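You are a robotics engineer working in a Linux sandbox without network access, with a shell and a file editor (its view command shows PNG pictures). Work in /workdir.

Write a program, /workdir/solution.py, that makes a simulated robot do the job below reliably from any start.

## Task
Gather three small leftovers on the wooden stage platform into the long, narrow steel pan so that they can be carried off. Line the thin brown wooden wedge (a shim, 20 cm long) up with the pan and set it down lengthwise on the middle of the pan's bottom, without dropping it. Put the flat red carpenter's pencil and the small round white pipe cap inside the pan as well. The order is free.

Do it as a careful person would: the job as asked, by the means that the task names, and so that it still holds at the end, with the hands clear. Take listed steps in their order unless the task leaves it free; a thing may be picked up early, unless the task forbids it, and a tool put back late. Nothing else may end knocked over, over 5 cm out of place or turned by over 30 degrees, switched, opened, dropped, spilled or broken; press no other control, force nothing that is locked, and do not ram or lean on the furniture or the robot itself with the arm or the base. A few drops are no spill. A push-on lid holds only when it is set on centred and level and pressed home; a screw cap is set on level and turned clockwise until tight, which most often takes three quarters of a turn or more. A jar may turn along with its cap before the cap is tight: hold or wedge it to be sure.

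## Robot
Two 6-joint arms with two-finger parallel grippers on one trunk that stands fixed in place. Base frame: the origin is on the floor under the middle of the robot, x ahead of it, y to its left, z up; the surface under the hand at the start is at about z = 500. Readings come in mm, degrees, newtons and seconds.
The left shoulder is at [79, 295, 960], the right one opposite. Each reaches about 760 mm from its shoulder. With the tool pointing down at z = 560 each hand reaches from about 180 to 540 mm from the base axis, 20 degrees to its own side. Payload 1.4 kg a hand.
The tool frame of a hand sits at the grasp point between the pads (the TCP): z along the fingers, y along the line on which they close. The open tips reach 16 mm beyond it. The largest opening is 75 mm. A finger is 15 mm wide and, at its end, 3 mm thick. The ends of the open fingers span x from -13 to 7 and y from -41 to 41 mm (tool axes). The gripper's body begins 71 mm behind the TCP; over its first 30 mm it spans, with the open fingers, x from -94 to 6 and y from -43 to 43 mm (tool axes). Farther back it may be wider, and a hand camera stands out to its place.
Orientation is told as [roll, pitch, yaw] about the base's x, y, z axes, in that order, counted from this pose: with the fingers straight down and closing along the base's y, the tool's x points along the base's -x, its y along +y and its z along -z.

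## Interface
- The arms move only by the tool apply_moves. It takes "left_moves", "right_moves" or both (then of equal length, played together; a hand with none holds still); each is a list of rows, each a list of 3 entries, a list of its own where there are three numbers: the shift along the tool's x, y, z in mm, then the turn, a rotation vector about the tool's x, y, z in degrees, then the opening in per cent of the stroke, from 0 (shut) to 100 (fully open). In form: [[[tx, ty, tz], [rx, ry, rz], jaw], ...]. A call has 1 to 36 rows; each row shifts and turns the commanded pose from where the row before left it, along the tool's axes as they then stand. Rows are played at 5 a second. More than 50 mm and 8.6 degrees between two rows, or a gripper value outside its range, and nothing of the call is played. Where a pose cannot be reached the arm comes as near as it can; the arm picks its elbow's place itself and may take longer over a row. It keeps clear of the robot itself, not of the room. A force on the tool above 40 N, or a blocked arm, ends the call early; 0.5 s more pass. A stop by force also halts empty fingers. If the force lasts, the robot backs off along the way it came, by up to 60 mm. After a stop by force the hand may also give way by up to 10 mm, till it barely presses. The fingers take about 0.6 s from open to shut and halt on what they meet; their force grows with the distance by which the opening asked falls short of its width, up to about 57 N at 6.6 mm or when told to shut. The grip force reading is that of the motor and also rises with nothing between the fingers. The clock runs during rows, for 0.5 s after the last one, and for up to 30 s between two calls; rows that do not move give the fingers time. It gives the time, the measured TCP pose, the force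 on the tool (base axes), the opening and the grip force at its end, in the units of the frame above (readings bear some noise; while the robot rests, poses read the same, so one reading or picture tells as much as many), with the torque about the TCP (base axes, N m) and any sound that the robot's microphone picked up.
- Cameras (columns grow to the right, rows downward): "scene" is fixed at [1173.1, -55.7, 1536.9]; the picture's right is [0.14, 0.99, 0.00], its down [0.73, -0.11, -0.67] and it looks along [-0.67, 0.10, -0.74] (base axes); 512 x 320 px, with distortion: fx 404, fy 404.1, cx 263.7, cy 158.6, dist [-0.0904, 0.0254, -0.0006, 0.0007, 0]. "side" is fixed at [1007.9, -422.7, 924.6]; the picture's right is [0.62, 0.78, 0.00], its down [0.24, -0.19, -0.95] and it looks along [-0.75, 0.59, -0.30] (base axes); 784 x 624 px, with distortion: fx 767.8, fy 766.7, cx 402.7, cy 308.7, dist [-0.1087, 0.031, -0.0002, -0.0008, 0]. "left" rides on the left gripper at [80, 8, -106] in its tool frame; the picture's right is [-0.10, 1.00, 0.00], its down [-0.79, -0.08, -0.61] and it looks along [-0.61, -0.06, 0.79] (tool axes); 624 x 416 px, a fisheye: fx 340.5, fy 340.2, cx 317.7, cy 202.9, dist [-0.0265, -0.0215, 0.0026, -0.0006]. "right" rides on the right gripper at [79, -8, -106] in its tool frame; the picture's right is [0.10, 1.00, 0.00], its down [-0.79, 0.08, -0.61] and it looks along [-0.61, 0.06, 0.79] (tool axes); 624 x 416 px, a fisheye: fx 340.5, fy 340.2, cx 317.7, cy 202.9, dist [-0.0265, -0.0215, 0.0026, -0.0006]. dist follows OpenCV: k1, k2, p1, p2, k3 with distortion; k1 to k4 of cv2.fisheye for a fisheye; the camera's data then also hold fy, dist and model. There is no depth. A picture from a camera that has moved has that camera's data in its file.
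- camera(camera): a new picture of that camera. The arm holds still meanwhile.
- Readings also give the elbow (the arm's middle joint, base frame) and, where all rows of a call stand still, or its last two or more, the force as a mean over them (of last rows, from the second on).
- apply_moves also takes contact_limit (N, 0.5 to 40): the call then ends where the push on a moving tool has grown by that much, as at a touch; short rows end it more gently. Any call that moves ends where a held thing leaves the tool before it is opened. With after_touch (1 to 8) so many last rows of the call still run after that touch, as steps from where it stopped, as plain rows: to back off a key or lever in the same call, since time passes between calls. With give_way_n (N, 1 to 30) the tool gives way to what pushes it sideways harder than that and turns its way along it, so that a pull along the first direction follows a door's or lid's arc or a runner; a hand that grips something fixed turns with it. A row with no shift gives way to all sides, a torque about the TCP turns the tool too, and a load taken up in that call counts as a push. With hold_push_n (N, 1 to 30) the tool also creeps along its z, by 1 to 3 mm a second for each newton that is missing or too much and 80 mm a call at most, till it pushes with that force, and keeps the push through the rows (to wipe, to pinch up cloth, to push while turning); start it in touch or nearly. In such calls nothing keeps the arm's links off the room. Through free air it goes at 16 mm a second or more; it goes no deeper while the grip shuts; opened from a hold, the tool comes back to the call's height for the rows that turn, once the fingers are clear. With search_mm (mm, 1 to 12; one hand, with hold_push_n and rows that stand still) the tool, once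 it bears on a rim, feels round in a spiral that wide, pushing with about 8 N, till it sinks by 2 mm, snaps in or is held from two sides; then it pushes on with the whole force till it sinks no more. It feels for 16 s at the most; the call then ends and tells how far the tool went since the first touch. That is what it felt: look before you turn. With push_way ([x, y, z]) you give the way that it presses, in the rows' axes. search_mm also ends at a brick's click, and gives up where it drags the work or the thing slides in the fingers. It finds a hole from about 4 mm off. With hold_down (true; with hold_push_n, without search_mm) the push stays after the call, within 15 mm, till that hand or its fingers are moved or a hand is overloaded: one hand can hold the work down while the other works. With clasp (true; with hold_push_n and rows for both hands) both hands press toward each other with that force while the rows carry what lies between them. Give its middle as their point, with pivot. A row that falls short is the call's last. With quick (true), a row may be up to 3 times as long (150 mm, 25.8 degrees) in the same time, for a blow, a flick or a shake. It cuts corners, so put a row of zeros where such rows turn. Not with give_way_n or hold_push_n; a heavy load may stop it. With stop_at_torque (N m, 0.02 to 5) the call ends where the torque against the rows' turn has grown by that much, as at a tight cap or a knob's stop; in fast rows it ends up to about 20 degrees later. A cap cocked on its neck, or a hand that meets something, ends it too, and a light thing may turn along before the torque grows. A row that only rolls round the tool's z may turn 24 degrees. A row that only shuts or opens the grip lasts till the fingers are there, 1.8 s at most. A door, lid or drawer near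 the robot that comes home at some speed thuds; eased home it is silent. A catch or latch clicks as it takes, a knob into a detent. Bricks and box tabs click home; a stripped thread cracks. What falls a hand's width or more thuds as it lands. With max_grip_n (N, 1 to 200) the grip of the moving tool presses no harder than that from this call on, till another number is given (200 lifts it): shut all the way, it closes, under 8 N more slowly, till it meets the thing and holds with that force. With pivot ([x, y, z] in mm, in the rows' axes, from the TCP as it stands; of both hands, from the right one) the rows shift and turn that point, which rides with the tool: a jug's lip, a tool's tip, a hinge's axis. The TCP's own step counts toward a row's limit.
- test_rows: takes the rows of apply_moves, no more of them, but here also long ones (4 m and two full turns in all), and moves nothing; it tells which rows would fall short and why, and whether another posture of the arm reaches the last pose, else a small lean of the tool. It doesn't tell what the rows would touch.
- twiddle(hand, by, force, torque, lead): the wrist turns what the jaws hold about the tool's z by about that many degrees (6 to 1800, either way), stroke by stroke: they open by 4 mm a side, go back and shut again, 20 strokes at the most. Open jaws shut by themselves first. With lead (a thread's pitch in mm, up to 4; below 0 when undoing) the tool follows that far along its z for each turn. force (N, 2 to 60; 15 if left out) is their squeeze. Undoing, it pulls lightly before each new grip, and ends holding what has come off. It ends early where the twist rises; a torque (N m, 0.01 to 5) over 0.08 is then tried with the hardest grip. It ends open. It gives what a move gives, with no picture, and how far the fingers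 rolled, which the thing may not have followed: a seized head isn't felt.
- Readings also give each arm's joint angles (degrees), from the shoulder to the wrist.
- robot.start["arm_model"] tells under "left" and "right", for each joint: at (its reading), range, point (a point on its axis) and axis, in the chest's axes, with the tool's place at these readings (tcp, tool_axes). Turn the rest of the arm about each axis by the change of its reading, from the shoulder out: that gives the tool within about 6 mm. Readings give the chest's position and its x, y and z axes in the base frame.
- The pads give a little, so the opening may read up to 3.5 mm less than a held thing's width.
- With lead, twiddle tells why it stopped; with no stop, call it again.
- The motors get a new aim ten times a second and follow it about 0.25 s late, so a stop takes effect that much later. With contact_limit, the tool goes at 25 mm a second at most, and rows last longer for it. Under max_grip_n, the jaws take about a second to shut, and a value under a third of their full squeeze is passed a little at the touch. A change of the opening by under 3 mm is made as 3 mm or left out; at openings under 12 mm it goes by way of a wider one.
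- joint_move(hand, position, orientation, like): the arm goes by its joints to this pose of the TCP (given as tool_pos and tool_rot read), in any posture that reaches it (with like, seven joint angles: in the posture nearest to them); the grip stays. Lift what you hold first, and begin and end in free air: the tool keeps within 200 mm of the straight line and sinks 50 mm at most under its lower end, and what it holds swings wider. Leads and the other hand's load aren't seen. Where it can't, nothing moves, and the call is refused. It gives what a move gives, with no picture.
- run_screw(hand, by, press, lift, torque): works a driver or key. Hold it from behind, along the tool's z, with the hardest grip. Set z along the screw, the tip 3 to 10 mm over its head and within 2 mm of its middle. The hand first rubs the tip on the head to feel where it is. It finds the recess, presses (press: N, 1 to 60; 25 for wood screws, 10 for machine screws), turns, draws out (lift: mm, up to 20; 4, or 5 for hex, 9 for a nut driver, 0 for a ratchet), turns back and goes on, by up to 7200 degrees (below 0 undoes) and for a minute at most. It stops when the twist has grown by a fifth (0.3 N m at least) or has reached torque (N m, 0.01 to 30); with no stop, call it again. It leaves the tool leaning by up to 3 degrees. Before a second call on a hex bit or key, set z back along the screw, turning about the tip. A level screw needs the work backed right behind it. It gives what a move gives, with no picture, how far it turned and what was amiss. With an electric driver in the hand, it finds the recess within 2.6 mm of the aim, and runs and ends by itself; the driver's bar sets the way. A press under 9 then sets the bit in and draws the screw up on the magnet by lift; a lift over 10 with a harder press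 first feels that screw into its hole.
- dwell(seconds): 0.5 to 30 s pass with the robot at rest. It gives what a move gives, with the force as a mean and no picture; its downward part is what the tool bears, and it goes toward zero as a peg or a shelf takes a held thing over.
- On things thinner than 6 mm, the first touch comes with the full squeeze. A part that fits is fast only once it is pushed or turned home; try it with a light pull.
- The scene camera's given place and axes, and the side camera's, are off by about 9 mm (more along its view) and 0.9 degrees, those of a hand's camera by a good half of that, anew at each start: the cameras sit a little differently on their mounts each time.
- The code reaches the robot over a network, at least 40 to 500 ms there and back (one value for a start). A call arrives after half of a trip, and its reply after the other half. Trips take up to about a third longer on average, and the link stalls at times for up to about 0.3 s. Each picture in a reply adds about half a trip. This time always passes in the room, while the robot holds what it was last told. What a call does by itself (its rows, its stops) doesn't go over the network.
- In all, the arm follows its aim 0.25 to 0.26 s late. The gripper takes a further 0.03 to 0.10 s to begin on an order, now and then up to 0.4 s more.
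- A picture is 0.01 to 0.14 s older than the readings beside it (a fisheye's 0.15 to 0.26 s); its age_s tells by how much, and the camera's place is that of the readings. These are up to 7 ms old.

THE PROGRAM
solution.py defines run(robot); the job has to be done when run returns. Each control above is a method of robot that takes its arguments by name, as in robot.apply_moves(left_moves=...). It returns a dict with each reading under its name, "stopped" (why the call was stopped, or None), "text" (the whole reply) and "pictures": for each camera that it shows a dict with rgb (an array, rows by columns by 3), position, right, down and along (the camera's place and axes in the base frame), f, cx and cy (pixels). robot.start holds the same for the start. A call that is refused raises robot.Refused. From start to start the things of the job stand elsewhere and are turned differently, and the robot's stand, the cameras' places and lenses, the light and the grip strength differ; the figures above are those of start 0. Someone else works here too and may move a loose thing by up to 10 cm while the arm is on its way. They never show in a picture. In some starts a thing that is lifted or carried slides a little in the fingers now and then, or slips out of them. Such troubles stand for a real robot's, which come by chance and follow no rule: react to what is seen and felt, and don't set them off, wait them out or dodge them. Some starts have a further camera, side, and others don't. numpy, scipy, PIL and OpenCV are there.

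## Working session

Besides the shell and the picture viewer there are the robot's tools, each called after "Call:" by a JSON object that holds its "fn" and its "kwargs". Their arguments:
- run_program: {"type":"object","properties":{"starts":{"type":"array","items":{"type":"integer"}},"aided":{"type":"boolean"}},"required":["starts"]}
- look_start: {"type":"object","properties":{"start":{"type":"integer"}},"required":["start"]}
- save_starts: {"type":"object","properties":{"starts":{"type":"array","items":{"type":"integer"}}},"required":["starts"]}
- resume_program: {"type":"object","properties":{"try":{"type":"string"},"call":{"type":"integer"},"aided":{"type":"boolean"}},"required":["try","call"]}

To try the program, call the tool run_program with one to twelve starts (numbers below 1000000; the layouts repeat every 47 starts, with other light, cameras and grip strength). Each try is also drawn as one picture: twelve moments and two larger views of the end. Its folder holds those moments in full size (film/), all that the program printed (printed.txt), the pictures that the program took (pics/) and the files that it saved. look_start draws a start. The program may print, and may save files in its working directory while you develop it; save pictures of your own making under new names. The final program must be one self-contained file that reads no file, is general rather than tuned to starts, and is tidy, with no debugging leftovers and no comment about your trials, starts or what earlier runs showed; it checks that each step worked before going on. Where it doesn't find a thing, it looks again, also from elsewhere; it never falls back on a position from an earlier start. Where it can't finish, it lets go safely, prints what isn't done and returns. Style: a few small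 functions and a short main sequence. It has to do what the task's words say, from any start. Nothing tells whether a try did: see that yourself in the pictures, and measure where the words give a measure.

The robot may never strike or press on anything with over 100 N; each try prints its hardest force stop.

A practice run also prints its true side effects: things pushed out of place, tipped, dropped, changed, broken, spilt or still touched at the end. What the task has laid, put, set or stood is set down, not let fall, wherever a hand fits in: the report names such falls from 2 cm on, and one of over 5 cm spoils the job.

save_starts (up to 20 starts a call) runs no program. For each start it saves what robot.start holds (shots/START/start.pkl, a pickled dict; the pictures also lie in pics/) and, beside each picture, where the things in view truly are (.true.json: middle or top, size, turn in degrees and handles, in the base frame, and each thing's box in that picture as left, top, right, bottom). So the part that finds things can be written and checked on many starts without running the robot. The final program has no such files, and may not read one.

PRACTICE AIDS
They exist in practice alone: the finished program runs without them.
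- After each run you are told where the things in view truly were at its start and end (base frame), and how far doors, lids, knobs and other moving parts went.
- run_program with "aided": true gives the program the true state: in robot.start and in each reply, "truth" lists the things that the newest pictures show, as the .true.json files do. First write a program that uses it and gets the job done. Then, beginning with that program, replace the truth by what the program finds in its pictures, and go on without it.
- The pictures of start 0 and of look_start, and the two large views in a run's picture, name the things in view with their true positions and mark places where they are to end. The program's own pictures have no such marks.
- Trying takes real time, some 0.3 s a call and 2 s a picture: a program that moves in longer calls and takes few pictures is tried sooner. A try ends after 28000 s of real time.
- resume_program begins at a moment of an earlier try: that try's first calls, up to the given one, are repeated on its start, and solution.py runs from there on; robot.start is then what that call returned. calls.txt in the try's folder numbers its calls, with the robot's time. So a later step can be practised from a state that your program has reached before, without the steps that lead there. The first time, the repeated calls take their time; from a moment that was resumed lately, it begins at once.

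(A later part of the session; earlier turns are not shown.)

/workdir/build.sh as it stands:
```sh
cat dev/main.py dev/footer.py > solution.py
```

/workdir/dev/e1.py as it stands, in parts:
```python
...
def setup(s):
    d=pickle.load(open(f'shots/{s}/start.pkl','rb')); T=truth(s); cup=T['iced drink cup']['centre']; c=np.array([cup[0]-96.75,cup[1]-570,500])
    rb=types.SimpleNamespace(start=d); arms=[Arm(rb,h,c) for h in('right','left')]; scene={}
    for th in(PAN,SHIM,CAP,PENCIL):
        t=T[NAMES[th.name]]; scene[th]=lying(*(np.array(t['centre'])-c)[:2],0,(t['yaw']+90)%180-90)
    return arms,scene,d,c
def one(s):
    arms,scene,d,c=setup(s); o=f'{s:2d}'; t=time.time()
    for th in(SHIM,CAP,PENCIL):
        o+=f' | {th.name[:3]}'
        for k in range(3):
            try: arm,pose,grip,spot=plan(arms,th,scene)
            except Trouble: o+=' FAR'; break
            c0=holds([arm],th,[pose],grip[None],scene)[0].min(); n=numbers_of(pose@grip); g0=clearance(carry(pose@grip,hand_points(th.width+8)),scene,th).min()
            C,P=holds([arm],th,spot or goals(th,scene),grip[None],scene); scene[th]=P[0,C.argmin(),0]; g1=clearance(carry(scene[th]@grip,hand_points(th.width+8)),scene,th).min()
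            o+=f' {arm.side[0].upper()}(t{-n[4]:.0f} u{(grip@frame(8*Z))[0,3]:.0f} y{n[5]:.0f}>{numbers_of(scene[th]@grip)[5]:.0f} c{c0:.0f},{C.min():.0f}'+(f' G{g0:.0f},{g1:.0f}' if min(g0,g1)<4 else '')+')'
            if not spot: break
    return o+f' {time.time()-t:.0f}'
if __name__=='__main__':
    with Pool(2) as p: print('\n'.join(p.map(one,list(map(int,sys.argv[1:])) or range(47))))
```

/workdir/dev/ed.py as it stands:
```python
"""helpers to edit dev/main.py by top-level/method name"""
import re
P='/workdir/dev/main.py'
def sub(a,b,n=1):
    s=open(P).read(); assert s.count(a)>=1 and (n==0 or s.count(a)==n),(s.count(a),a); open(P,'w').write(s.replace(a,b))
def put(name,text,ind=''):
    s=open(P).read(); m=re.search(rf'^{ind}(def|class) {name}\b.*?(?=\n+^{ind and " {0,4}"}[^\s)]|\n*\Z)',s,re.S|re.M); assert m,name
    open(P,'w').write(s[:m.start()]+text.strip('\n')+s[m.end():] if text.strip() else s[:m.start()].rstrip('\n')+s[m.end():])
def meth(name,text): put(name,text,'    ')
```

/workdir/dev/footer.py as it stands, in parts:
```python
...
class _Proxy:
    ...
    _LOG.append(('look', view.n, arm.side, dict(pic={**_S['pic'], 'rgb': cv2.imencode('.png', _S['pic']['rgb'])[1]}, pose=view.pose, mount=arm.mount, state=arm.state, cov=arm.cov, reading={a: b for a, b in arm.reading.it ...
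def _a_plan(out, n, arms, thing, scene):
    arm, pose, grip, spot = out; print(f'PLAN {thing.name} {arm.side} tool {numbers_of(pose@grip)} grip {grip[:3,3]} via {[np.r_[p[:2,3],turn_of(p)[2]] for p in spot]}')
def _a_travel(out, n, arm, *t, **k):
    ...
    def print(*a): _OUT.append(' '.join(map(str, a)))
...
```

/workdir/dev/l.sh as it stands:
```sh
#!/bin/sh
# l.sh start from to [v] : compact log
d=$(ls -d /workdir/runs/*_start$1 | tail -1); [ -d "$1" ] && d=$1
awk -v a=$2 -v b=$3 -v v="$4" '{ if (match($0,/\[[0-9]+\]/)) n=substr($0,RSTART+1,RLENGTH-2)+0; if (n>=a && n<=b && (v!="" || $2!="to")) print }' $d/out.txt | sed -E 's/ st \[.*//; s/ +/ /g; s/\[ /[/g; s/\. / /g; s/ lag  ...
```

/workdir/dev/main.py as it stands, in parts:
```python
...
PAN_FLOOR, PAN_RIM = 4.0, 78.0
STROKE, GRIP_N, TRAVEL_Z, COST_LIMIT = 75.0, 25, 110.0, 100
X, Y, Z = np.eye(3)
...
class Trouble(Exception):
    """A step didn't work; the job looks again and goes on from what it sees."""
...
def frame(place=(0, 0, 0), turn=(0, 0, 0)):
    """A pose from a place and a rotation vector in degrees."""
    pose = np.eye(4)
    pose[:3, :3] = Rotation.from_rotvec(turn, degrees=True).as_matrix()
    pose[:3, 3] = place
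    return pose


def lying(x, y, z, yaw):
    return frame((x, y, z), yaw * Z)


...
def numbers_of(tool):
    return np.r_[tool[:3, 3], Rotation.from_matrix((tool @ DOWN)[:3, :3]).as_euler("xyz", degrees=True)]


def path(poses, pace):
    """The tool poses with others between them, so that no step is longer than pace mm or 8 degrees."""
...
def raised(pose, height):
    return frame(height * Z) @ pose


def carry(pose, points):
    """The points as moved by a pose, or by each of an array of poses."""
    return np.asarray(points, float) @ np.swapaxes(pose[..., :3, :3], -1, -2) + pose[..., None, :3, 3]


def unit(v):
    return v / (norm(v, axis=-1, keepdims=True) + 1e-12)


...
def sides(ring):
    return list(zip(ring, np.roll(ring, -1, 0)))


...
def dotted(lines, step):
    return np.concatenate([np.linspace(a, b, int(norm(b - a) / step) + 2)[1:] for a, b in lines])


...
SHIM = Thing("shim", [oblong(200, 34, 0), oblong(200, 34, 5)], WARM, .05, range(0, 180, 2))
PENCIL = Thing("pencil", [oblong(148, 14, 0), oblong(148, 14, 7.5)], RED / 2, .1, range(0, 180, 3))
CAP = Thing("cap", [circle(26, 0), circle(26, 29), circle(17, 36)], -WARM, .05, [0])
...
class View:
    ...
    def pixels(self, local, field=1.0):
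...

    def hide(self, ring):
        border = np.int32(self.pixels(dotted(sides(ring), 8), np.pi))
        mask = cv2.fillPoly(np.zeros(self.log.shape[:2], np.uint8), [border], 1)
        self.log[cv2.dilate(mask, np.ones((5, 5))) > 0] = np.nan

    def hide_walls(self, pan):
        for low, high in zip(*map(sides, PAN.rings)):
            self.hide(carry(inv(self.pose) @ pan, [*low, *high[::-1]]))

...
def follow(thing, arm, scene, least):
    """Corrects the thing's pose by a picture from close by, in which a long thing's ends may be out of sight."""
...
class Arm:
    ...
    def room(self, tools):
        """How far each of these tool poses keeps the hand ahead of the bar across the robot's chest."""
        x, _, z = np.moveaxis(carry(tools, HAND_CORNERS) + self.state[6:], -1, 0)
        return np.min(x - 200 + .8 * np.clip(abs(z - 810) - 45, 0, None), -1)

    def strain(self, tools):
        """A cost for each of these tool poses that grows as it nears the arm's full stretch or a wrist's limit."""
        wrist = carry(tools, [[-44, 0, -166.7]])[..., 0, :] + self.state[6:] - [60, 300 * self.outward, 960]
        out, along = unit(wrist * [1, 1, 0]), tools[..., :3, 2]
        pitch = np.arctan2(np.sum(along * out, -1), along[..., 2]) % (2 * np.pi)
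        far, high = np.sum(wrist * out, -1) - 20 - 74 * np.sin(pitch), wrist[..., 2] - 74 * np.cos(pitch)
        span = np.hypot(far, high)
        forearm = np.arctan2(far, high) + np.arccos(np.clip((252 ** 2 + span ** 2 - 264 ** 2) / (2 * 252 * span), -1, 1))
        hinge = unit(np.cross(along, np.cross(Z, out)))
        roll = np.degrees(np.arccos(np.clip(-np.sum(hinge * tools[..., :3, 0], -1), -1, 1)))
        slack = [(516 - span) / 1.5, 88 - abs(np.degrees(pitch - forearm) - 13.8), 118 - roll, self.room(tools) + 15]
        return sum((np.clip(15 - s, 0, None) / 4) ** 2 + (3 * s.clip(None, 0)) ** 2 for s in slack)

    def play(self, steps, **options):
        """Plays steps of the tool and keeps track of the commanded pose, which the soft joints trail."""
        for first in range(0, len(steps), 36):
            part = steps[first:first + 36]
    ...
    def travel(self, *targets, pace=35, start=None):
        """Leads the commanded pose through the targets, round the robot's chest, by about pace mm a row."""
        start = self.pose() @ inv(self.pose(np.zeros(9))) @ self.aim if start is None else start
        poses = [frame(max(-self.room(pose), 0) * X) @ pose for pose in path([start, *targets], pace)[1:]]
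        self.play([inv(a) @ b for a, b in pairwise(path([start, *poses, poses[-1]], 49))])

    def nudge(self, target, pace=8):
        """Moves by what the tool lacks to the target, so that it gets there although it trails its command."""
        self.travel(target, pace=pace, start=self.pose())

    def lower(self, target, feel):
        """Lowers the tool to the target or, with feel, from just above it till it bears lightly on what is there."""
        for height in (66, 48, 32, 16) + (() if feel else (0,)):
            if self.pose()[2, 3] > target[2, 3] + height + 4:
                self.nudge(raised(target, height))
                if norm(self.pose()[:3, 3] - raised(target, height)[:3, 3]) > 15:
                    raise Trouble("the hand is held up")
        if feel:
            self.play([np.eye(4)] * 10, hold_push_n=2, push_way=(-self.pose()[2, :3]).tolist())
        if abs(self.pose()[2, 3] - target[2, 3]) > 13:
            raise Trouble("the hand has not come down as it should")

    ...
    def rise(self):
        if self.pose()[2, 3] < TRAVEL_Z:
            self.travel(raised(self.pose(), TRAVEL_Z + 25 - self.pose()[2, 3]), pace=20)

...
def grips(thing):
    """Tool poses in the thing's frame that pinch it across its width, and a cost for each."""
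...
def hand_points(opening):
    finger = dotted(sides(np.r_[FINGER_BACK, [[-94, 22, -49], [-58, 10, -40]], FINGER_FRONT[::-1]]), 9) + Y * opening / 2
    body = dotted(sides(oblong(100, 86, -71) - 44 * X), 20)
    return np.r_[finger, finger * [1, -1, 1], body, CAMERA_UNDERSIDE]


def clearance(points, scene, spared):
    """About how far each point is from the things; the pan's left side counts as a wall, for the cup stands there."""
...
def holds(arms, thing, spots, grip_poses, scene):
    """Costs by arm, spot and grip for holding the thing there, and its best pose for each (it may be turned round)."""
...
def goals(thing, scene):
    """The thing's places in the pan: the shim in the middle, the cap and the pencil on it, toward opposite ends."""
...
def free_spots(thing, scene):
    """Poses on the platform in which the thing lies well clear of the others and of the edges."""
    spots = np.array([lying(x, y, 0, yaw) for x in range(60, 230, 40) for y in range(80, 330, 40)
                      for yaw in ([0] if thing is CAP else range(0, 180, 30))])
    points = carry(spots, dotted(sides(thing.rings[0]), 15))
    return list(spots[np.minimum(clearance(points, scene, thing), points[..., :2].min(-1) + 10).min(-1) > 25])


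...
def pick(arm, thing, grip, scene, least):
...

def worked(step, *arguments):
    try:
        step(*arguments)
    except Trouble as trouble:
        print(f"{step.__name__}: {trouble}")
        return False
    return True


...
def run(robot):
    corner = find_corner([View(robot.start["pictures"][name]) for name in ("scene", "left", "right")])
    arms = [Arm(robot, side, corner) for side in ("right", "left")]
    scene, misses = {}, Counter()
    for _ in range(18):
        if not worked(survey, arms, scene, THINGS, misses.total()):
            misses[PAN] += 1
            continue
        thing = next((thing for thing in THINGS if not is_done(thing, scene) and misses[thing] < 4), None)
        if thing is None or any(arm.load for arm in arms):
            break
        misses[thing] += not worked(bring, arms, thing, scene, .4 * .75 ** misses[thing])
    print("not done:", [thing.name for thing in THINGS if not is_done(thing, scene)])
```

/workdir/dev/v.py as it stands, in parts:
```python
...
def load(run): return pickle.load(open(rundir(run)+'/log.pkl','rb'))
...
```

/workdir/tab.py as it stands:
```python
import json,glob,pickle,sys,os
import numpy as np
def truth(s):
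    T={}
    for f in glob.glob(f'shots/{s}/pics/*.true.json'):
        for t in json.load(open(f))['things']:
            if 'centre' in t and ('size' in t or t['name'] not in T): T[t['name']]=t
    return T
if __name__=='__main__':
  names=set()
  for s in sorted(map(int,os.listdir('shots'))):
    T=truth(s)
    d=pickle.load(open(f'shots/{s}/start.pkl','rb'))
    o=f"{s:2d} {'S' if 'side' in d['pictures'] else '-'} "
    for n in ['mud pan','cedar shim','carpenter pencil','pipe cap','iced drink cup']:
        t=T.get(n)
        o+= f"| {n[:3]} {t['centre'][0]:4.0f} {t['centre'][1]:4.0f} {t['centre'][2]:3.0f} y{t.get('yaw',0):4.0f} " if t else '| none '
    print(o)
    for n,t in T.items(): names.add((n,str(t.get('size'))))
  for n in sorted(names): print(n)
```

```bash
cd /workdir && f() { sh dev/l.sh $1 $2 $3 | grep -vE "look |find (pan|cap)" ; }; f 1 20 75; echo; echo ==4; sh dev/l.sh 4 95 170 | grep -E "pencil|PLAN"
```

```text
 [20] low feel miss [-0.8 0.5 1.5] [-0.4 0.5 0.3] F [-7.5, 4.9, 8.9]
 [21] jaw 0 -> 33.0 22.6N at [176.6 264.9 18.5 0.3 -35.4 -6.3] F [-2.0, 0.0, 4.3]
 [24] follow pan d [1 -2.8] 0.3 sc 0.68 err [2.6 -1.4] -0.2 tz 39
 [30] low feel miss [5.1 -2.7 1.7] [0.2 -0.8 -0.2] F [-4.3, 1.9, 8.2]
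 [31] jaw 42.0 -> 41.9 0.1N at [133 378.8 21.9 -0.5 -35.9 -3 ] F [-2.0, 1.3, 6.0]
 [40] find shim [180 380.] y176 sc 0.83 err [1.3 -0.9] -1.0 tz 8
 [40] find pencil [82.5 97.5] y42 sc 0.62 err [2 -0.1] -1.0 tz 4
 shim seen [13.9 -0.8] 0.4 true [13.1 -1.3 8 ] 0.0
PLAN shim left tool [158.6 382.2 20.5 -0 -15 -3.5] grip [-22.1 0 16.5] via []
 [43] follow shim d [-3 -0.7] 0.3 sc 0.76 err [-1.2 -0.8] -0.2 tz 8
 [46] low miss [0.6 0.7 0.2] [0.1 -0.3 -0.1] F [-5.0, 1.3, 4.0]
 [47] follow shim d [-0.3 -1.4] -0.1 sc 0.74 err [-1.5 -2.2] -0.3 tz 8
 [50] low feel miss [0.4 -0.2 4.8] [-0.4 0.3 0.2] F [-6.2, 1.2, 6.9]
 [51] jaw 0 -> 33.0 22.1N at [156.9 380.7 22.5 0.6 -14.8 -3.5] F [-3.9, 2.2, 5.8]
 [54] follow pan d [1.2 -2.2] 0.8 sc 0.64 err [2.2 -2.7] -0.1 tz 39
 [60] low feel miss [4 -2.9 2.2] [0.2 -0.3 -0.3] F [-5.1, 2.5, 7.3]
 [61] jaw 42.0 -> 42.2 0.1N at [152.4 378.8 23.5 -0.3 -15.4 -2.7] F [-1.2, 0.5, 0.6]
 [70] find shim [177.5 382.5] y176 sc 0.83 err [2.7 0.6] -1.0 tz 8
 [70] find pencil [82.5 97.5] y42 sc 0.61 err [2 -0.1] -1.0 tz 4
 shim seen [10.1 0.1] -0.2 true [9 -0.5 8 ] 0.0
PLAN cap right tool [248.2 117 28.7 0 -35 -0 ] grip [-4.6 0 28.7] via []
 [73] follow cap d [2.8 -0 ] -0.1 sc 0.63 err [-2.2 1.9] 0.0 tz 18

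==4
 [101] find pencil [27.5 67.5] y75 sc 0.57 err [1.2 -0 ] 0.0 tz 4
PLAN pencil left tool [37.7 110.4 16.1 0 -30 -105 ] grip [-44 0 16.1] via []
 [104] follow pencil d [0.5 0.6] -0.1 sc 0.74 err [0.7 0.7] -0.1 tz 4
 [109] follow pencil d [0 -0.] -0.0 sc 0.00 err [-79.1 16.6] -0.1 tz 4
bring: the pencil is not where it was
 [118] find pencil [62.5 140 ] y75 sc 0.65 err [0.5 0.8] 0.0 tz 4
PLAN pencil left tool [63.7 146.3 15.7 0 -35 -105 ] grip [-4.6 0 15.7] via []
 [121] follow pencil d [0.1 0.4] 0.0 sc 0.74 err [2.2 0.8] 0.1 tz 4
 [126] follow pencil d [-0 -0.] 0.0 sc 0.00 err [2.2 0.8] 0.1 tz 4
bring: the pencil is not where it was
 [135] find pencil [62.5 142.5] y75 sc 0.65 err [2.9 1.5] 0.0 tz 4
PLAN pencil left tool [63.6 147 15.7 0 -35 -104.9] grip [-4.6 0 15.7] via []
 [138] follow pencil d [0.1 0.6] -0.0 sc 0.74 err [2.8 1 ] 0.1 tz 4
 [143] follow pencil d [0 -0.] -0.0 sc 0.00 err [2.8 1 ] 0.1 tz 4
bring: the pencil is not where it was
 [152] find pencil [62.5 140 ] y75 sc 0.65 err [0.5 0.8] 0.0 tz 4
PLAN pencil left tool [63.7 146.8 15.7 0 -35 -104.9] grip [-4.6 0 15.7] via []
 [155] follow pencil d [-0.1 0.6] -0.0 sc 0.74 err [2.8 0.9] 0.1 tz 4
 [160] follow pencil d [0 0.] -0.0 sc 0.00 err [2.8 0.9] 0.1 tz 4
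bring: the pencil is not where it was
 [169] find pencil [62.5 140 ] y75 sc 0.65 err [0.5 0.8] 0.0 tz 4
not done: ['pencil']
```

```bash
cd /workdir && sh dev/l.sh 16 0 110 v | awk '/PLAN/{p=1} /bring|find pan/{if(/bring/)print; p=0} p' | grep -vE "to \[(-|45 |120 |50 |55 |130 |60 )" | head -90
```

```text
PLAN shim left tool [153.4 292.9 16.5 -0 -20 2.4] grip [-42.7 0 16.5] via []
 [11] to [70.9 289.5 126.5 -0 -20 2.4] miss [-27.1 -24.4 3 -4.9 1.9 1.2] F [-2.5, 3.5, 3.3]
[12] look left at [41.2 268.3 130.7 -5 -17.7 4 ]
 [12] follow shim d [-6.3 -2 ] 0.6 sc 0.58 err [-3.8 -0.3] 0.0 tz 4
 [13] to [147.3 290.2 96.5 0 -20 3 ] miss [0.1 0.8 1.9 0 -0.4 0 ] F [-3.9, 3.0, 3.4]
 [14] to [147.3 290.2 88.5 0 -20 3 ] miss [1 -0.5 1.1 0.2 -0.4 -0.1] F [-3.4, 2.8, 4.0]
 [15] to [147.3 290.2 72.5 0 -20 3 ] miss [0.1 1.9 -1.5 0.2 -0.2 0.1] F [-2.9, 1.8, 2.4]
 [16] to [147.3 290.2 56.5 0 -20 3 ] miss [-2.4 3.7 -1.2 0.6 0.3 -0 ] F [-3.4, 2.9, 2.8]
 [16] low miss [-2.2 3.8 -1.2] [-0.5 0.3 0 ] F [-3.4, 2.9, 2.8]
[17] look left at [143.4 293.4 54.4 0.7 -19.8 2.8]
 [17] follow shim d [2.3 -1.1] -0.2 sc 0.61 err [-1.5 -1.4] -0.2 tz 4
 [18] to [149.6 289.4 48.5 0 -20 2.8] miss [1 -2.5 1.2 -0.4 -0.5 -0.3] F [-3.8, 2.3, 3.4]
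 [19] to [149.6 289.4 32.5 0 -20 2.8] miss [1.2 -1.7 2.5 -0.4 -0.5 -0.1] F [-3.9, 1.7, 4.6]
 [20] low feel miss [0.7 -2.7 2.1] [0.6 -0.3 -0 ] F [-4.9, 1.7, 7.7]
 [21] jaw 0 -> 33.0 20.6N at [150 289.7 18.6 0.2 -20 2.5] F [0.7, -2.2, 4.9]
 [22] to [150 289.7 135 0.2 -20 2.5] miss [-2.5 3.2 -21 1.4 1.5 -0.3] F [-3.8, 3.3, 1.3]
 [23] to [75.2 392.1 135.5 0 -20 -0.6] miss [-4.1 9.5 -4.4 1.7 1.2 -0.2] F [1.9, -2.6, -3.6]
[24] look left at [71.7 401 132.6 1.6 -18.7 -0.8]
 [24] follow pan d [-1.8 1.9] 0.7 sc 0.69 err [1.1 -1.6] 0.2 tz 39
 [25] to [73.4 393.5 105.5 -0 -20 0.2] miss [-7.3 9.2 -7.9 1.1 1.2 -0.4] F [-3.8, 1.3, 3.7]
 [26] to [73.4 393.5 86.5 -0 -20 0.2] miss [2.4 -0.4 -0.3 -0.4 -0.4 0.3] F [-0.3, 0.5, 1.7]
 [27] to [73.4 393.5 68.5 -0 -20 0.2] miss [-3 1.2 -0.1 -0 0.1 0.2] F [-1.4, 1.3, 2.4]
 [28] to [73.4 393.5 52.5 -0 -20 0.2] miss [-0.1 -0.3 -0 -0 0 0.1] F [-1.2, 1.6, 2.8]
 [29] to [73.4 393.5 36.5 -0 -20 0.2] miss [-2.2 0.9 -0.5 0.1 0.2 0.1] F [-2.0, 0.8, 2.3]
 [30] low feel miss [-2.1 1.7 1.1] [-0.1 0.1 -0.1] F [-2.5, 1.4, 7.5]
 [31] jaw 42.0 -> 42.0 0.0N at [75.1 391.7 22.6 -0.4 -20.3 0.2] F [-0.4, 1.0, 4.4]
 [32] to [75.1 391.7 135 -0.4 -20.3 0.2] miss [4.2 -4.2 -10 0 0.1 -0.3] F [2.9, -1.0, -3.6]
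[35] look right at [53.8 123.8 345.3 -0.2 6.7 0.2]
[38] look left at [108.9 379.3 327 0.4 8.8 -90 ]
[40] look left at [49.4 400.4 332.6 0.6 9.7 -1.1]
PLAN cap right tool [333.3 247 26.1 0 -55 30 ] grip [-21.6 0 26.1] via [array([60., 200., 0.])]
 [42] to [216.3 179.5 136.1 0 -55 30 ] miss [17.7 -5.1 11.4 -2.4 -0.5 -0.7] F [-3.1, -0.9, 3.5]
[43] look right at [234.2 170.5 144 -3.6 -54.7 30 ]
 [43] follow cap d [1.2 1.6] -0.0 sc 0.59 err [3.1 -2.7] 0.0 tz 18
 [44] to [333.6 249 106.1 0 -55 30 ] miss [3.8 -0.4 10.7 -1.1 -0.9 0.7] F [-6.6, -4.4, 5.0]
 [45] to [333.6 249 98.1 0 -55 30 ] miss [-0.3 1.2 0.7 0 0 -0.2] F [-5.2, -3.4, 4.1]
 [46] to [333.6 249 82.1 0 -55 30 ] miss [0.5 1.3 0.3 0.3 -0.2 -0.2] F [-6.4, -2.9, 4.6]
 [47] to [333.6 249 66.1 0 -55 30 ] miss [0.7 1.4 -0.8 0.3 0.1 -0.3] F [-7.3, -3.8, 5.4]
 [47] low miss [1.3 0.9 -0.8] [-0.1 0.1 0.2] F [-7.3, -3.8, 5.4]
[48] look right at [337.1 247.9 63.7 0.7 -54.3 29.5]
 [48] follow cap d [0.3 -1.5] 0.0 sc 0.39 err [1.7 -3.2] 0.0 tz 18
bring: the cap is not where it was
PLAN cap right tool [333.2 247 26.1 0 -55 30 ] grip [-21.6 0 26.1] via [array([60., 280., 0.])]
 [59] to [216.2 179.4 136.1 0 -55 30 ] miss [21.8 -15.3 13.4 -4.1 -0.1 0.3] F [-2.3, -1.3, 3.8]
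[60] look right at [235.4 161.4 144.9 -4 -54.4 30.1]
 [60] follow cap d [1.4 0.2] -0.0 sc 0.61 err [1.8 -3 ] 0.0 tz 18
 [61] to [334.3 247.9 106.1 0 -55 30 ] miss [7.8 -0.8 10.4 -1 -0.8 0.4] F [-6.0, -3.3, 4.1]
 [62] to [334.3 247.9 98.1 0 -55 30 ] miss [-2 -0.5 -0.9 -0.1 0.5 0.2] F [-4.7, -2.1, 3.5]
 [63] to [334.3 247.9 82.1 0 -55 30 ] miss [3.2 1.9 2.4 -0.3 -0.4 0.3] F [-6.3, -4.2, 6.4]
 [64] to [334.3 247.9 66.1 0 -55 30 ] miss [-1.7 2 -0.8 0.1 -0.1 -0.1] F [-5.7, -4.2, 5.3]
 [64] low miss [-0.5 2.6 -0.8] [-0 -0.1 0 ] F [-5.7, -4.2, 5.3]
[65] look right at [332.8 247.7 64 0.3 -54.8 29.8]
 [65] follow cap d [0.5 -1 ] 0.0 sc 0.38 err [0.9 -3.7] 0.0 tz 18
 [66] to [335.2 247.3 58.1 0 -55 30 ] miss [0.7 1.9 -0.3 0.3 0.1 -0.2] F [-6.6, -3.9, 5.5]
 [67] to [335.2 247.3 42.1 0 -55 30 ] miss [-1.7 0.8 -2.5 0.4 0.4 -0.2] F [1.5, 0.6, -0.8]
 [68] to [335.2 247.3 26.1 0 -55 30 ] miss [43 21.5 75.4 -1 -7.3 1 ] F [-10.6, -4.9, 19.7]
bring: the hand is held up
PLAN cap right tool [336.9 247.1 26.1 -0 -55 30 ] grip [-16.6 0 26.1] via [array([60., 200., 0.])]
 [79] to [219.9 179.6 136.1 -0 -55 30 ] miss [25.1 -13.9 13.2 -4.6 -0.4 0.5] F [-2.6, -1.3, 4.5]
[80] look right at [242.4 164.2 144.8 -4.5 -54.7 30.5]
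 [80] follow cap d [0.7 0.5] -0.0 sc 0.59 err [-0.1 -0.9] 0.0 tz 18
 [81] to [337.3 247.9 106.1 0 -55 30 ] miss [5.9 -1.7 11.6 -0.6 -0.8 0.1] F [-7.3, -2.0, 4.2]
 [82] to [337.3 247.9 98.1 0 -55 30 ] miss [-0.9 2.6 -0.5 -0.4 0.2 0.6] F [-5.5, -3.6, 4.2]
 [83] to [337.3 247.9 82.1 0 -55 30 ] miss [-0.2 1.8 -0 -0.3 -0 0.3] F [-6.3, -3.1, 4.7]
 [84] to [337.3 247.9 66.1 0 -55 30 ] miss [1.2 1.7 -0.1 0.1 -0 -0.1] F [-7.5, -3.1, 4.7]
 [84] low miss [1.9 0.8 -0.1] [0 -0 0.1] F [-7.5, -3.1, 4.7]
[85] look right at [337.5 250.3 64.7 0.4 -55.1 29.8]
 [85] follow cap d [0.4 0.4] 0.0 sc 0.42 err [0.3 -1.2] 0.0 tz 18
 [86] to [337.4 248.4 58.1 0 -55 30 ] miss [0.3 1.1 0.1 0.5 -0.1 -0.2] F [-7.5, -3.3, 6.4]
 [87] to [337.4 248.4 42.1 0 -55 30 ] miss [-0.1 2.7 0.4 0.3 -0.3 -0 ] F [-0.9, -1.1, 1.5]
bring: the arm fell short
PLAN cap right tool [337.6 246.7 26.1 -0 -55 30 ] grip [-16.6 0 26.1] via [array([60., 200., 0.])]
 [99] to [220.6 179.2 136.1 -0 -55 30 ] miss [-12.8 -35 -45.3 -4.8 7.2 0.8] F [-1.3, -1.0, 4.3]
[100] look right at [204.6 141.3 86.8 -4.7 -47 30.6]
 [100] follow cap d [1.8 -0.6] -0.0 sc 0.67 err [-1.6 -2.7] 0.0 tz 18
 [101] to [339.5 247.1 106.1 0 -55 30 ] miss [-33.2 -25.3 -60.5 -0.9 6.3 -0.3] F [-6.0, -2.6, 4.5]
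bring: the hand has not come down as it should
PLAN pencil right tool [34.1 101.9 16.3 0 -25 -30.3] grip [-23.4 0 16.3] via []
```

```bash
cd /workdir && sh dev/l.sh 16 0 140 | grep "shim seen" | uniq | head -4; sh dev/l.sh 4 0 170 | grep "shim seen" | uniq | head -4; python - <<'E'
import sys; sys.path[:0]=['dev']
from v import *
np.set_printoptions(precision=1,suppress=True,linewidth=200)
st,c,LOG=load('16')
for e in LOG:
    if e[0]=='move' and 'right_moves' in e[2] and (64<=e[1]<=70 or 86<=e[1]<=92):
        r=e[3]; t=r['text']; print(e[1],len(e[2]['right_moves']),r['time_s'],r['right_tool_pos'],r['right_tool_rot'],r['right_joint angles'],r['right_force'],[x for x in t.split('\n') if not x.startswith(('left_','right_','chest','time'))][:2] )
print(st['arm_model']['right']['range'])
E
```

```text
 shim seen [0.6 2.7] 0.3 true [0 -4 8.] 0.0
 shim seen [0.3 1.9] 0.2 true [0 -4 8.] 0.0
 shim seen [1 5.2] -0.1 true [0 -4 8.] 0.0
 shim seen [0.4 2.5] 0.3 true [0 -4 8.] 0.0
 shim seen [9.7 -1.8] 0.0 true [10.4 -1.2 8 ] 0.0
 shim seen [9.6 -0.6] -0.5 true [10.4 -1.2 8 ] 0.0
 shim seen [-44.1 -2.7] 0.4 true [10.4 -1.2 8 ] 0.0
 shim seen [-43 -0.3] -0.4 true [10.4 -1.2 8 ] 0.0
64 4 132.0 [633.8, -15.3, 569.0] [5.3, -56.5, 24.7] [25.1, 101.2, 0.0, 45.3, -23.0, 85.0, 0.2] [-5.7, -4.2, 5.3] ["right joints allow a turn about the tool's z of: [120.0, -120.0]"]
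66 2 133.9 [636.0, -14.1, 562.1] [5.4, -56.5, 24.7] [25.1, 104.1, 0.0, 40.4, -21.1, 85.0, 0.2] [-6.6, -3.9, 5.5] ["right joints allow a turn about the tool's z of: [120.0, -120.0]"]
67 3 135.2 [633.5, -15.2, 544.9] [5.4, -56.4, 24.7] [25.1, 109.2, 0.0, 33.7, -19.2, 85.0, 0.2] [1.5, 0.6, -0.8] ["right joints allow a turn about the tool's z of: [110.0, -120.0]"]
68 3 136.6 [676.4, 4.7, 606.4] [5.4, -63.9, 24.6] [25.1, 110.9, 0.0, 19.7, -14.6, 85.0, 0.2] [-10.6, -4.9, 19.7] ["right joints allow a turn about the tool's z of: [0.0, -70.0]"]
69 8 138.9 [676.1, 4.1, 636.3] [5.4, -63.7, 24.7] [25.0, 98.6, 0.0, 38.7, -21.0, 84.9, 0.1] [8.2, 3.1, -4.1] ["right joints allow a turn about the tool's z of: [120.0, -120.0]"]
70 14 142.4 [280.1, -338.5, 833.3] [3.2, 0.3, -0.7] [-10.3, 9.9, 0.0, 129.5, 41.5, 86.9, -9.6] [0.0, 0.8, 0.5] ["right joints allow a turn about the tool's z of: [140.0, -110.0]"]
86 2 175.3 [638.6, -15.3, 564.4] [5.8, -56.7, 24.3] [24.8, 104.1, 0.0, 40.0, -20.7, 84.6, 0.3] [-7.5, -3.3, 6.4] ["right joints allow a turn about the tool's z of: [120.0, -120.0]"]
87 4 176.8 [637.0, -13.4, 548.2] [5.6, -56.8, 24.6] [25.0, 109.7, 0.0, 31.9, -18.4, 84.8, 0.3] [-0.9, -1.1, 1.5] ["right joints allow a turn about the tool's z of: [90.0, -120.0]"]
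88 4 178.1 [674.8, 3.3, 604.4] [6.0, -63.0, 24.0] [25.0, 110.6, 0.0, 20.2, -13.9, 84.9, 0.5] [-13.4, -7.6, 21.2] ['right hand out of reach, approached as far as the arm can: row 3 (row 3: joint 2 at its end (1 is at the shoulder); short by 4.0 mm and 0.0 degrees)', "right joints allow a turn about the tool's z of: [20.0, -90.0]"]
89 3 179.4 [631.0, -19.0, 552.0] [5.7, -54.3, 24.1] [24.8, 105.3, 0.0, 38.8, -18.5, 84.9, 0.4] [11.9, 5.0, -9.2] ["right joints allow a turn about the tool's z of: [120.0, -120.0]"]
90 14 183.0 [264.1, -346.4, 824.7] [0.1, 6.5, -1.8] [-10.3, 13.7, 0.0, 128.8, 43.9, 90.9, -8.4] [3.0, -0.2, -1.0] ["right joints allow a turn about the tool's z of: [130.0, -110.0]"]
91 6 184.9 [351.5, -147.1, 812.9] [-3.7, 12.0, -3.7] [23.2, 41.7, 0.0, 90.2, 60.5, 88.0, 26.3] [-1.5, -1.3, 0.1] ["right joints allow a turn about the tool's z of: [90.0, -150.0]"]
[[-148.0, 173.0], [-88.0, 118.0], [0.0, 0.0], [2.0, 175.0], [-88.0, 88.0], [2.0, 178.0], [-118.0, 118.0]]
```

```bash
cd /workdir && grep -E "^\[(48|65|85)\] look" runs/014_start16/out.txt | cut -c1-170; python - <<'E'
import sys; sys.path[:0]=['dev']
from v import *
np.set_printoptions(precision=1,suppress=True,linewidth=200)
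for r in sorted(glob.glob('runs/01[0134]_*')):
    if not os.path.exists(r+'/log.pkl'): continue
    try: st,c,LOG=load(r)
    except Exception: continue
    o=''
    for side in ('left','right'):
        J=[(e[3][side+'_joint angles'][1],e[1],e[3][side+'_force']) for e in LOG if e[0]=='move' and side+'_moves' in e[2]]
        if J and max(J)[0]>100: o+=f' {side} {max(J)}'
    if o: print(r,o)
st,c,LOG=load('16')
for e in LOG:
    if e[0]=='move' and e[1] in (67,68): print(e[3]['right_elbow'],e[3]['right_ft_torque'])
E
ls runs/014_start16/film; sed -n '60,72p' runs/014_start16/calls.txt | cut -c1-100
```

```text
[48] look right at [337.1 247.9  63.7   0.7 -54.3  29.5] st [   0.1   -1.     1.8    0.9    1.1   -2.8  297.8 -270.9  501.3] t 95.6
[65] look right at [332.8 247.7  64.    0.3 -54.8  29.8] st [  -0.2   -1.     1.6    1.1    0.6   -3.   297.6 -271.4  501.5] t 132.0
[85] look right at [337.5 250.3  64.7   0.4 -55.1  29.8] st [   0.    -0.5    0.9    1.2    0.9   -3.1  297.4 -270.9  501.4] t 173.4
runs/010_start1  left (103.1, 14, [-4.2, 1.5, 6.4])
runs/010_start10  left (103.5, 72, [-6.5, 5.1, 4.7])
runs/010_start2  left (100.9, 116, [-4.4, 2.1, 4.3])
runs/010_start5  left (109.5, 41, [1.6, -1.0, -0.1])
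runs/010_start7  left (109.3, 75, [-10.0, 9.7, 16.5])
runs/010_start8  right (107.9, 136, [4.6, 3.7, -5.3])
runs/013_start4  left (102.9, 116, [0.9, -0.1, -0.2])
runs/013_start7  left (103.1, 19, [5.6, -2.3, 0.5])
runs/014_start1  left (103.7, 21, [-2.0, 0.0, 4.3]) right (100.6, 92, [-1.9, -1.6, 2.1])
runs/014_start16  right (110.9, 68, [-10.6, -4.9, 19.7])
runs/014_start4  left (105.2, 92, [1.9, -1.1, -1.0])
runs/014_start7  left (102.6, 53, [-1.8, 1.3, 2.1])
[304.0, -186.1, 873.1] [-0.04, -0.03, -0.04]
[301.0, -186.8, 866.1] [0.02, -0.12, 0.0]
00_0s.png
01_19s.png
02_41s.png
03_58s.png
04_80s.png
05_101s.png
06_116s.png
07_142s.png
08_175s.png
09_206s.png
10_251s.png
11_290s.png
60 124.6 s camera
61 127.7 s apply_moves
62 129.2 s apply_moves
63 130.5 s apply_moves
64 132.0 s apply_moves
65 132.3 s camera
66 133.9 s apply_moves
67 135.2 s apply_moves
68 136.6 s apply_moves
69 138.9 s apply_moves
70 142.4 s apply_moves
71 144.5 s apply_moves
72 144.7 s camera
```

View /workdir/runs/014_start16/film.png

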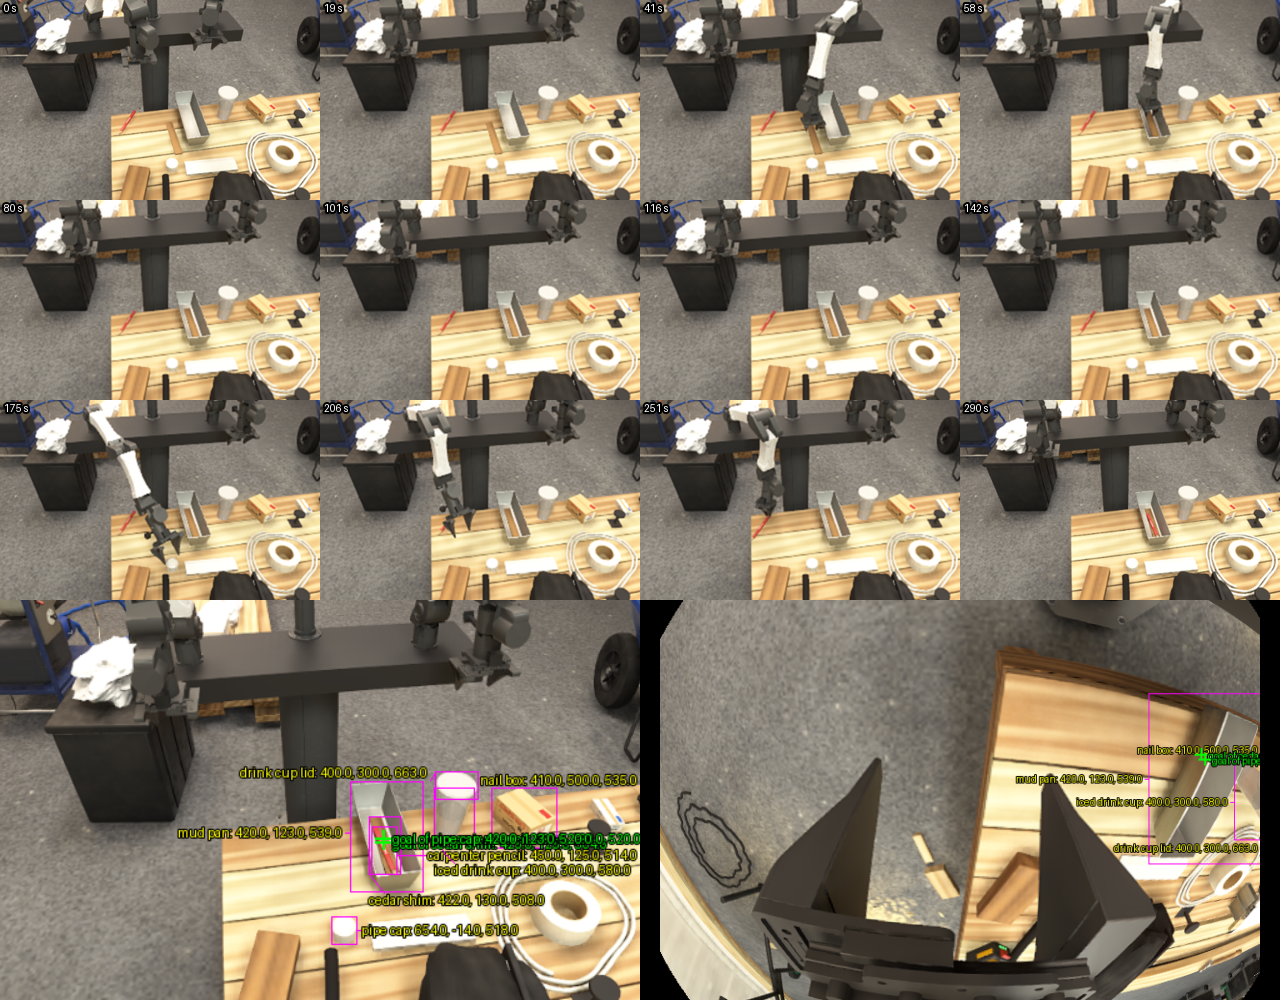

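```bash
cd /workdir && python - <<'E'
import sys; sys.path.insert(0,'dev')
from ed import *
meth("hide",'''
    def hide(self, ring):
        points = dotted(sides(ring), 8)
        border = np.int32(self.pixels(points[points[:, 2] > 0], np.pi))
        if len(border):
            mask = cv2.fillPoly(np.zeros(self.log.shape[:2], np.uint8), [border], 1)
            self.log[cv2.dilate(mask, np.ones((5, 5))) > 0] = np.nan
''')
meth("strain",'''
    def strain(self, tools):
        """A cost for each of these tool poses that grows as it nears a joint's limit or the robot's chest."""
        wrist = carry(tools, [[-44, 0, -166.7]])[..., 0, :] + self.state[6:] - [60, 300 * self.outward, 960]
        out, along = unit(wrist * [1, 1, 0]), tools[..., :3, 2]
        pitch = np.arctan2(np.sum(along * out, -1), along[..., 2]) % (2 * np.pi)
        far, high = np.sum(wrist * out, -1) - 20 - 74 * np.sin(pitch), wrist[..., 2] - 74 * np.cos(pitch)
        span, bearing = np.hypot(far, high), np.arctan2(far, high)
        upper_arm = bearing - np.arccos(np.clip((264 ** 2 + span ** 2 - 252 ** 2) / (2 * 264 * span), -1, 1))
        forearm = np.arctan2(far - 264 * np.sin(upper_arm), high - 264 * np.cos(upper_arm)) % (2 * np.pi)
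        hinge = unit(np.cross(along, np.cross(Z, out)))
        roll = np.degrees(np.arccos(np.clip(-np.sum(hinge * tools[..., :3, 0], -1), -1, 1)))
        slack = [(516 - span) / 1.5, 2 * (108 - np.degrees(upper_arm)), 88 - abs(np.degrees(pitch - forearm) - 13.8),
                 118 - roll, self.room(tools) + 15]
        return sum((np.clip(15 - s, 0, None) / 4) ** 2 + (3 * s.clip(None, 0)) ** 2 for s in slack)
''')
sub("(66, 48, 32, 16) + (() if feel else (0,))","(66, 48, 32, 18, 9 if feel else 0)")
put("plan",'''
def stowings(arms, thing, grip_poses, scene):
    return holds(arms, thing, goals(thing, scene), grip_poses, scene)


def sweeps(arms, thing, grip_poses, scene):
    """As holds, for the strokes by which the thing's side can push the cap within reach, and the shift of each."""
    ways = [(lying(*scene[CAP][:3, 3], yaw), end, length)
            for yaw, end, length in product(range(0, 360, 10), (-50, 50), (45, 70, 95))]
    starts = np.array([way @ frame((end, -CAP.width / 2 - thing.width / 2 - SWEEP_GAP, 15)) for way, end, _ in ways])
    shifts = np.array([frame(length * way[:3, 1]) for way, _, length in ways])
    cap_grips, cap_costs = grips(CAP)
    landing = (holds(arms, CAP, shifts @ scene[CAP], cap_grips, scene)[0] + cap_costs).min((0, 2))
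    landing += norm(shifts[:, :3, 3], axis=1) / 5
    landing[clearance(carry(shifts @ scene[CAP], CAP.rings[0]), scene, CAP).min(-1) < 15] = np.inf
    costs, poses = holds(arms, thing, starts, grip_poses, scene)
    return costs + holds(arms, thing, shifts @ starts, grip_poses, scene)[0] + landing[:, None], poses, shifts


def plan(arms, thing, scene, errand):
    """How to take the thing for the errand: the arm, the thing's pose as it is taken, the grip, and a list with the
    free spot where it has to be laid first, if any. None if there is no way."""
    spots = [scene[thing], *free_spots(thing, scene)]
    grip_poses, grip_costs = grips(thing)
    costs, poses = holds(arms, thing, spots, grip_poses, scene)
    final = errand(arms, thing, grip_poses, scene)[0].min(1, keepdims=True)
    onward = (costs + final + grip_costs).min((0, 2), keepdims=True) + 8
    total = costs[:, :1] + grip_costs + np.concatenate([final, (costs + onward)[:, 1:]], 1)
    arm, spot, grip = np.unravel_index(total.argmin(), total.shape)
    if total.min() < COST_LIMIT:
        return arms[arm], poses[arm, 0, grip], grip_poses[grip], [spots[spot]] if spot else []
''')
sub("STROKE, GRIP_N, TRAVEL_Z, COST_LIMIT = 75.0, 25, 110.0, 100","STROKE, GRIP_N, TRAVEL_Z, SWEEP_GAP, COST_LIMIT = 75.0, 25, 110.0, 10, 100")
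sub('''def worked(step''','''def sweep(arms, arm, scene):
    """Pushes the cap nearer with the side of the load."""
    thing, grip = arm.load
    costs, poses, shifts = sweeps(arms, thing, grip[None], scene)
    way = costs[arms.index(arm)].argmin()
    start, cap = poses[arms.index(arm), way, 0] @ grip, scene[CAP]
    arm.rise()
    arm.travel(raised(start, TRAVEL_Z), raised(start, 80), pace=25)
    follow(CAP, arm, scene, .3)
    start = frame(scene[CAP][:3, 3] - cap[:3, 3]) @ start
    arm.lower(start, feel=False)
    scene[CAP] = shifts[way] @ scene[CAP]
    arm.nudge(frame(SWEEP_GAP * unit(shifts[way, :3, 3])) @ shifts[way] @ start, pace=6)


def worked(step''')
put("bring",'''
def deliver(arms, arm, spots, scene):
    """Sets the load down as planned. If that fails it looks again, and in the end any free spot will do."""
    thing = arm.load[0]
    for attempt in range(5):
        if worked(set_down, arm, spots, scene, .25 if attempt else .35):
            return
        worked(survey, arms, scene, [], attempt)
        if not arm.load:
            break
        if spots or attempt:
            spots = free_spots(thing, scene)[attempt % 2::2]
    raise Trouble(f"the {thing.name} has not been set down")


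def bring(arms, thing, scene, least):
    """Takes the thing into the pan or one stage nearer to it; a cap out of reach is pushed nearer with the pencil."""
    if thing not in scene:
        raise Trouble(f"the {thing.name} is not seen")
    load, way = thing, plan(arms, thing, scene, stowings)
    if not way and thing is CAP and PENCIL in scene:
        load, way = PENCIL, plan(arms, PENCIL, scene, sweeps)
    if not way:
        raise Trouble(f"the {thing.name} is out of reach")
    arm, scene[load], grip, spots = way
    pick(arm, load, grip, scene, least)
    if load is not thing and not spots:
        worked(sweep, arms, arm, scene)
        spots = free_spots(load, scene)
    if arm.load:
        deliver(arms, arm, spots, scene)
''')
sub(".4 * .75 ** misses[thing]",".35 * .8 ** misses[thing]")
s=open('dev/footer.py').read()
s=s.replace("def _a_plan(out, n, arms, thing, scene):\n","def _a_plan(out, n, arms, thing, scene, errand):\n    if not out: return print('PLAN none', thing.name, errand.__name__)\n").replace("f'PLAN {thing.name} ","f'PLAN {thing.name} {errand.__name__[:3]} ")
open('dev/footer.py','w').write(s)
s=open('dev/e1.py').read()
a=s.index('def one'); b=s.index("if __name__")
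s=s[:a]+'''def one(s):
    arms,scene,d,c=setup(s); o=f'{s:2d}'; t=time.time()
    for goal in(SHIM,CAP,PENCIL):
        o+=f' | {goal.name[:3]}'
        for k in range(5):
            th=goal; way=plan(arms,th,scene,stowings)
            if not way and th is CAP: th=PENCIL; way=plan(arms,th,scene,sweeps); o+=' pen:'
            if not way: o+=' FAR'; break
            arm,pose,grip,spot=way
            c0=holds([arm],th,[pose],grip[None],scene)[0].min(); n=numbers_of(pose@grip); g0=clearance(carry(pose@grip,hand_points(th.width+8)),scene,th).min()
            if th is not goal and not spot:
                C,P,S=sweeps(arms,th,grip[None],scene); i=arms.index(arm); w=C[i].argmin(); o+=f' SWEEP {scene[CAP][:2,3]}+{S[w,:2,3]} c{C[i].min():.0f} from {numbers_of(P[i,w,0]@grip)}'; scene[CAP]=S[w]@scene[CAP]; spot=free_spots(th,scene)
            C,P=holds([arm],th,spot or goals(th,scene),grip[None],scene); scene[th]=P[0,C.argmin(),0]; g1=clearance(carry(scene[th]@grip,hand_points(th.width+8)),scene,th).min()
            o+=f' {arm.side[0].upper()}(t{-n[4]:.0f} u{(grip@frame(8*Z))[0,3]:.0f} y{n[5]:.0f}>{numbers_of(scene[th]@grip)[5]:.0f} c{c0:.0f},{C.min():.0f}'+(f' G{g0:.0f},{g1:.0f}' if min(g0,g1)<4 else '')+')'
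            if not spot: break
    return o+f' {time.time()-t:.0f}'
'''+s[b:]
open('dev/e1.py','w').write(s)
E
export OMP_NUM_THREADS=1 OPENBLAS_NUM_THREADS=1; python dev/e1.py > /tmp/e1.txt; grep -E "FAR|SWEEP|c[1-9][0-9]|,[1-9][0-9]| G" /tmp/e1.txt
```

```text
 4 | shi L(t10 u0 y3>-10 c0,2) | cap R(t-5 u0 y-80>120 c0,0) L(t20 u-5 y-130>60 c0,11) | pen L(t30 u-40 y-105>-10 c2,0) 1
15 | shi L(t5 u0 y-13>2 c0,2) | cap R(t40 u0 y-35>92 c0,11) | pen R(t-0 u0 y42>60 c0,0) L(t-0 u0 y-120>2 c0,0) 2
16 | shi L(t30 u-40 y3>0 c10,6 G4,5) | cap pen: R(t-0 u0 y-30>60 c0,0) pen: SWEEP [350.8 256. ]+[-32.5  89.3] c30 from [294.4 189.7  29.6   0.  -45.   20. ] R(t45 u-20 y60>60 c0,0) L(t45 u-5 y-11>-100 c6,0) L(t20 u-5 y-100>70 c0,3) | pen R(t30 u0 y60>0 c0,1) 7
18 | shi L(t10 u0 y22>2 c0,2) | cap L(t30 u0 y-51>82 c0,5) | pen L(t44 u-60 y-76>20 c19,0) L(t15 u0 y30>2 c0,0) 1
21 | shi L(t10 u0 y13>3 c0,2) | cap L(t50 u-15 y-24>-60 c11,0) L(t20 u0 y-60>83 c0,2) | pen L(t35 u0 y-50>3 c0,0) 1
22 | shi L(t5 u0 y-129>-1 c0,2) | cap pen: SWEEP [313.8 206. ]+[-47.5  82.3] c23 from [252.9 121.2  30.2   0.  -40.   30. ] R(t40 u-40 y-13>60 c0,0) L(t45 u-5 y-23>30 c0,0) L(t20 u0 y30>79 c0,2) | pen R(t-0 u0 y60>-60 c0,0) L(t10 u0 y-60>-1 c0,0) 5
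24 | shi L(t25 u-60 y4>0 c15,5 G2,6) | cap R(t40 u0 y48>90 c0,9) | pen R(t-0 u0 y24>60 c0,0) L(t10 u0 y-120>0 c0,0) 1
25 | shi L(t15 u0 y22>0 c0,3) | cap pen: R(t20 u0 y16>60 c0,0) pen: SWEEP [320.8 236. ]+[-22.5  39. ] c23 from [242.1 140.9  29.6   0.  -45.   30. ] R(t45 u-60 y60>60 c0,0) L(t50 u-10 y-8>20 c4,0) L(t20 u0 y20>80 c0,1) | pen L(t25 u-20 y-120>0 c2,0) 6
33 | shi L(t50 u-40 y-78>-30 c32,2) L(t20 u-20 y-30>0 c1,4) | cap pen: R(t-0 u0 y-17>60 c0,0) pen: SWEEP [320.8 247. ]+[-28.9  34.5] c35 from [259.8 139.7  29.6   0.  -45.   40. ] R(t45 u-60 y60>60 c0,0) L(t55 u-15 y-7>30 c11,2) L(t20 u0 y-50>80 c0,3) | pen R(t-0 u0 y60>90 c0,0) L(t25 u0 y-90>0 c0,0) 7
34 | shi L(t5 u20 y-2>0 c10,2 G4,7) | cap L(t45 u0 y-10>-120 c0,0) R(t25 u0 y-40>80 c0,0) | pen L(t30 u0 y-84>0 c0,0) 1
```

```bash
cd /workdir && python - <<'E'
import sys; sys.path.insert(0,'dev')
from ed import *
sub("landing += norm(shifts[:, :3, 3], axis=1) / 5","landing += (norm(shifts[:, :3, 3], axis=1) + shifts[:, 0, 3]) / 3")
E
export OMP_NUM_THREADS=1 OPENBLAS_NUM_THREADS=1; python dev/e1.py 16 22 25 33; sh build.sh
```

```text
16 | shi L(t30 u-40 y3>0 c10,6 G4,5) | cap pen: R(t-0 u0 y-30>90 c0,0) pen: SWEEP [350.8 256. ]+[-53.6  45. ] c20 from [309.3 139.8  29.6  -0.  -45.   50. ] R(t45 u-60 y90>90 c0,0) L(t40 u-10 y-31>20 c8,0) L(t20 u-5 y-90>70 c0,3) | pen L(t15 u0 y-90>0 c0,0) 8
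22 | shi L(t5 u0 y-129>-1 c0,2) | cap pen: SWEEP [313.8 206. ]+[-47.5  82.3] c20 from [252.9 121.2  30.2   0.  -40.   30. ] R(t40 u-40 y-13>60 c0,0) L(t45 u-5 y-23>30 c0,0) L(t20 u0 y30>79 c0,2) | pen R(t-0 u0 y60>-60 c0,0) L(t10 u0 y-60>-1 c0,0) 5
25 | shi L(t15 u0 y22>0 c0,3) | cap pen: R(t20 u0 y16>60 c0,0) pen: SWEEP [320.8 236. ]+[-22.5  39. ] c21 from [242.1 140.9  29.6   0.  -45.   30. ] R(t45 u-60 y60>60 c0,0) L(t50 u-10 y-8>20 c4,0) L(t20 u0 y20>80 c0,1) | pen L(t25 u-20 y-120>0 c2,0) 7
33 | shi L(t50 u-40 y-78>-30 c32,2) L(t20 u-20 y-30>0 c1,4) | cap pen: R(t-0 u0 y-17>60 c0,0) pen: SWEEP [320.8 247. ]+[-28.9  34.5] c31 from [259.8 139.7  29.6   0.  -45.   40. ] R(t45 u-60 y60>60 c0,0) L(t55 u-15 y-7>30 c11,2) L(t20 u0 y-50>80 c0,3) | pen R(t-0 u0 y60>90 c0,0) L(t25 u0 y-90>0 c0,0) 7
```

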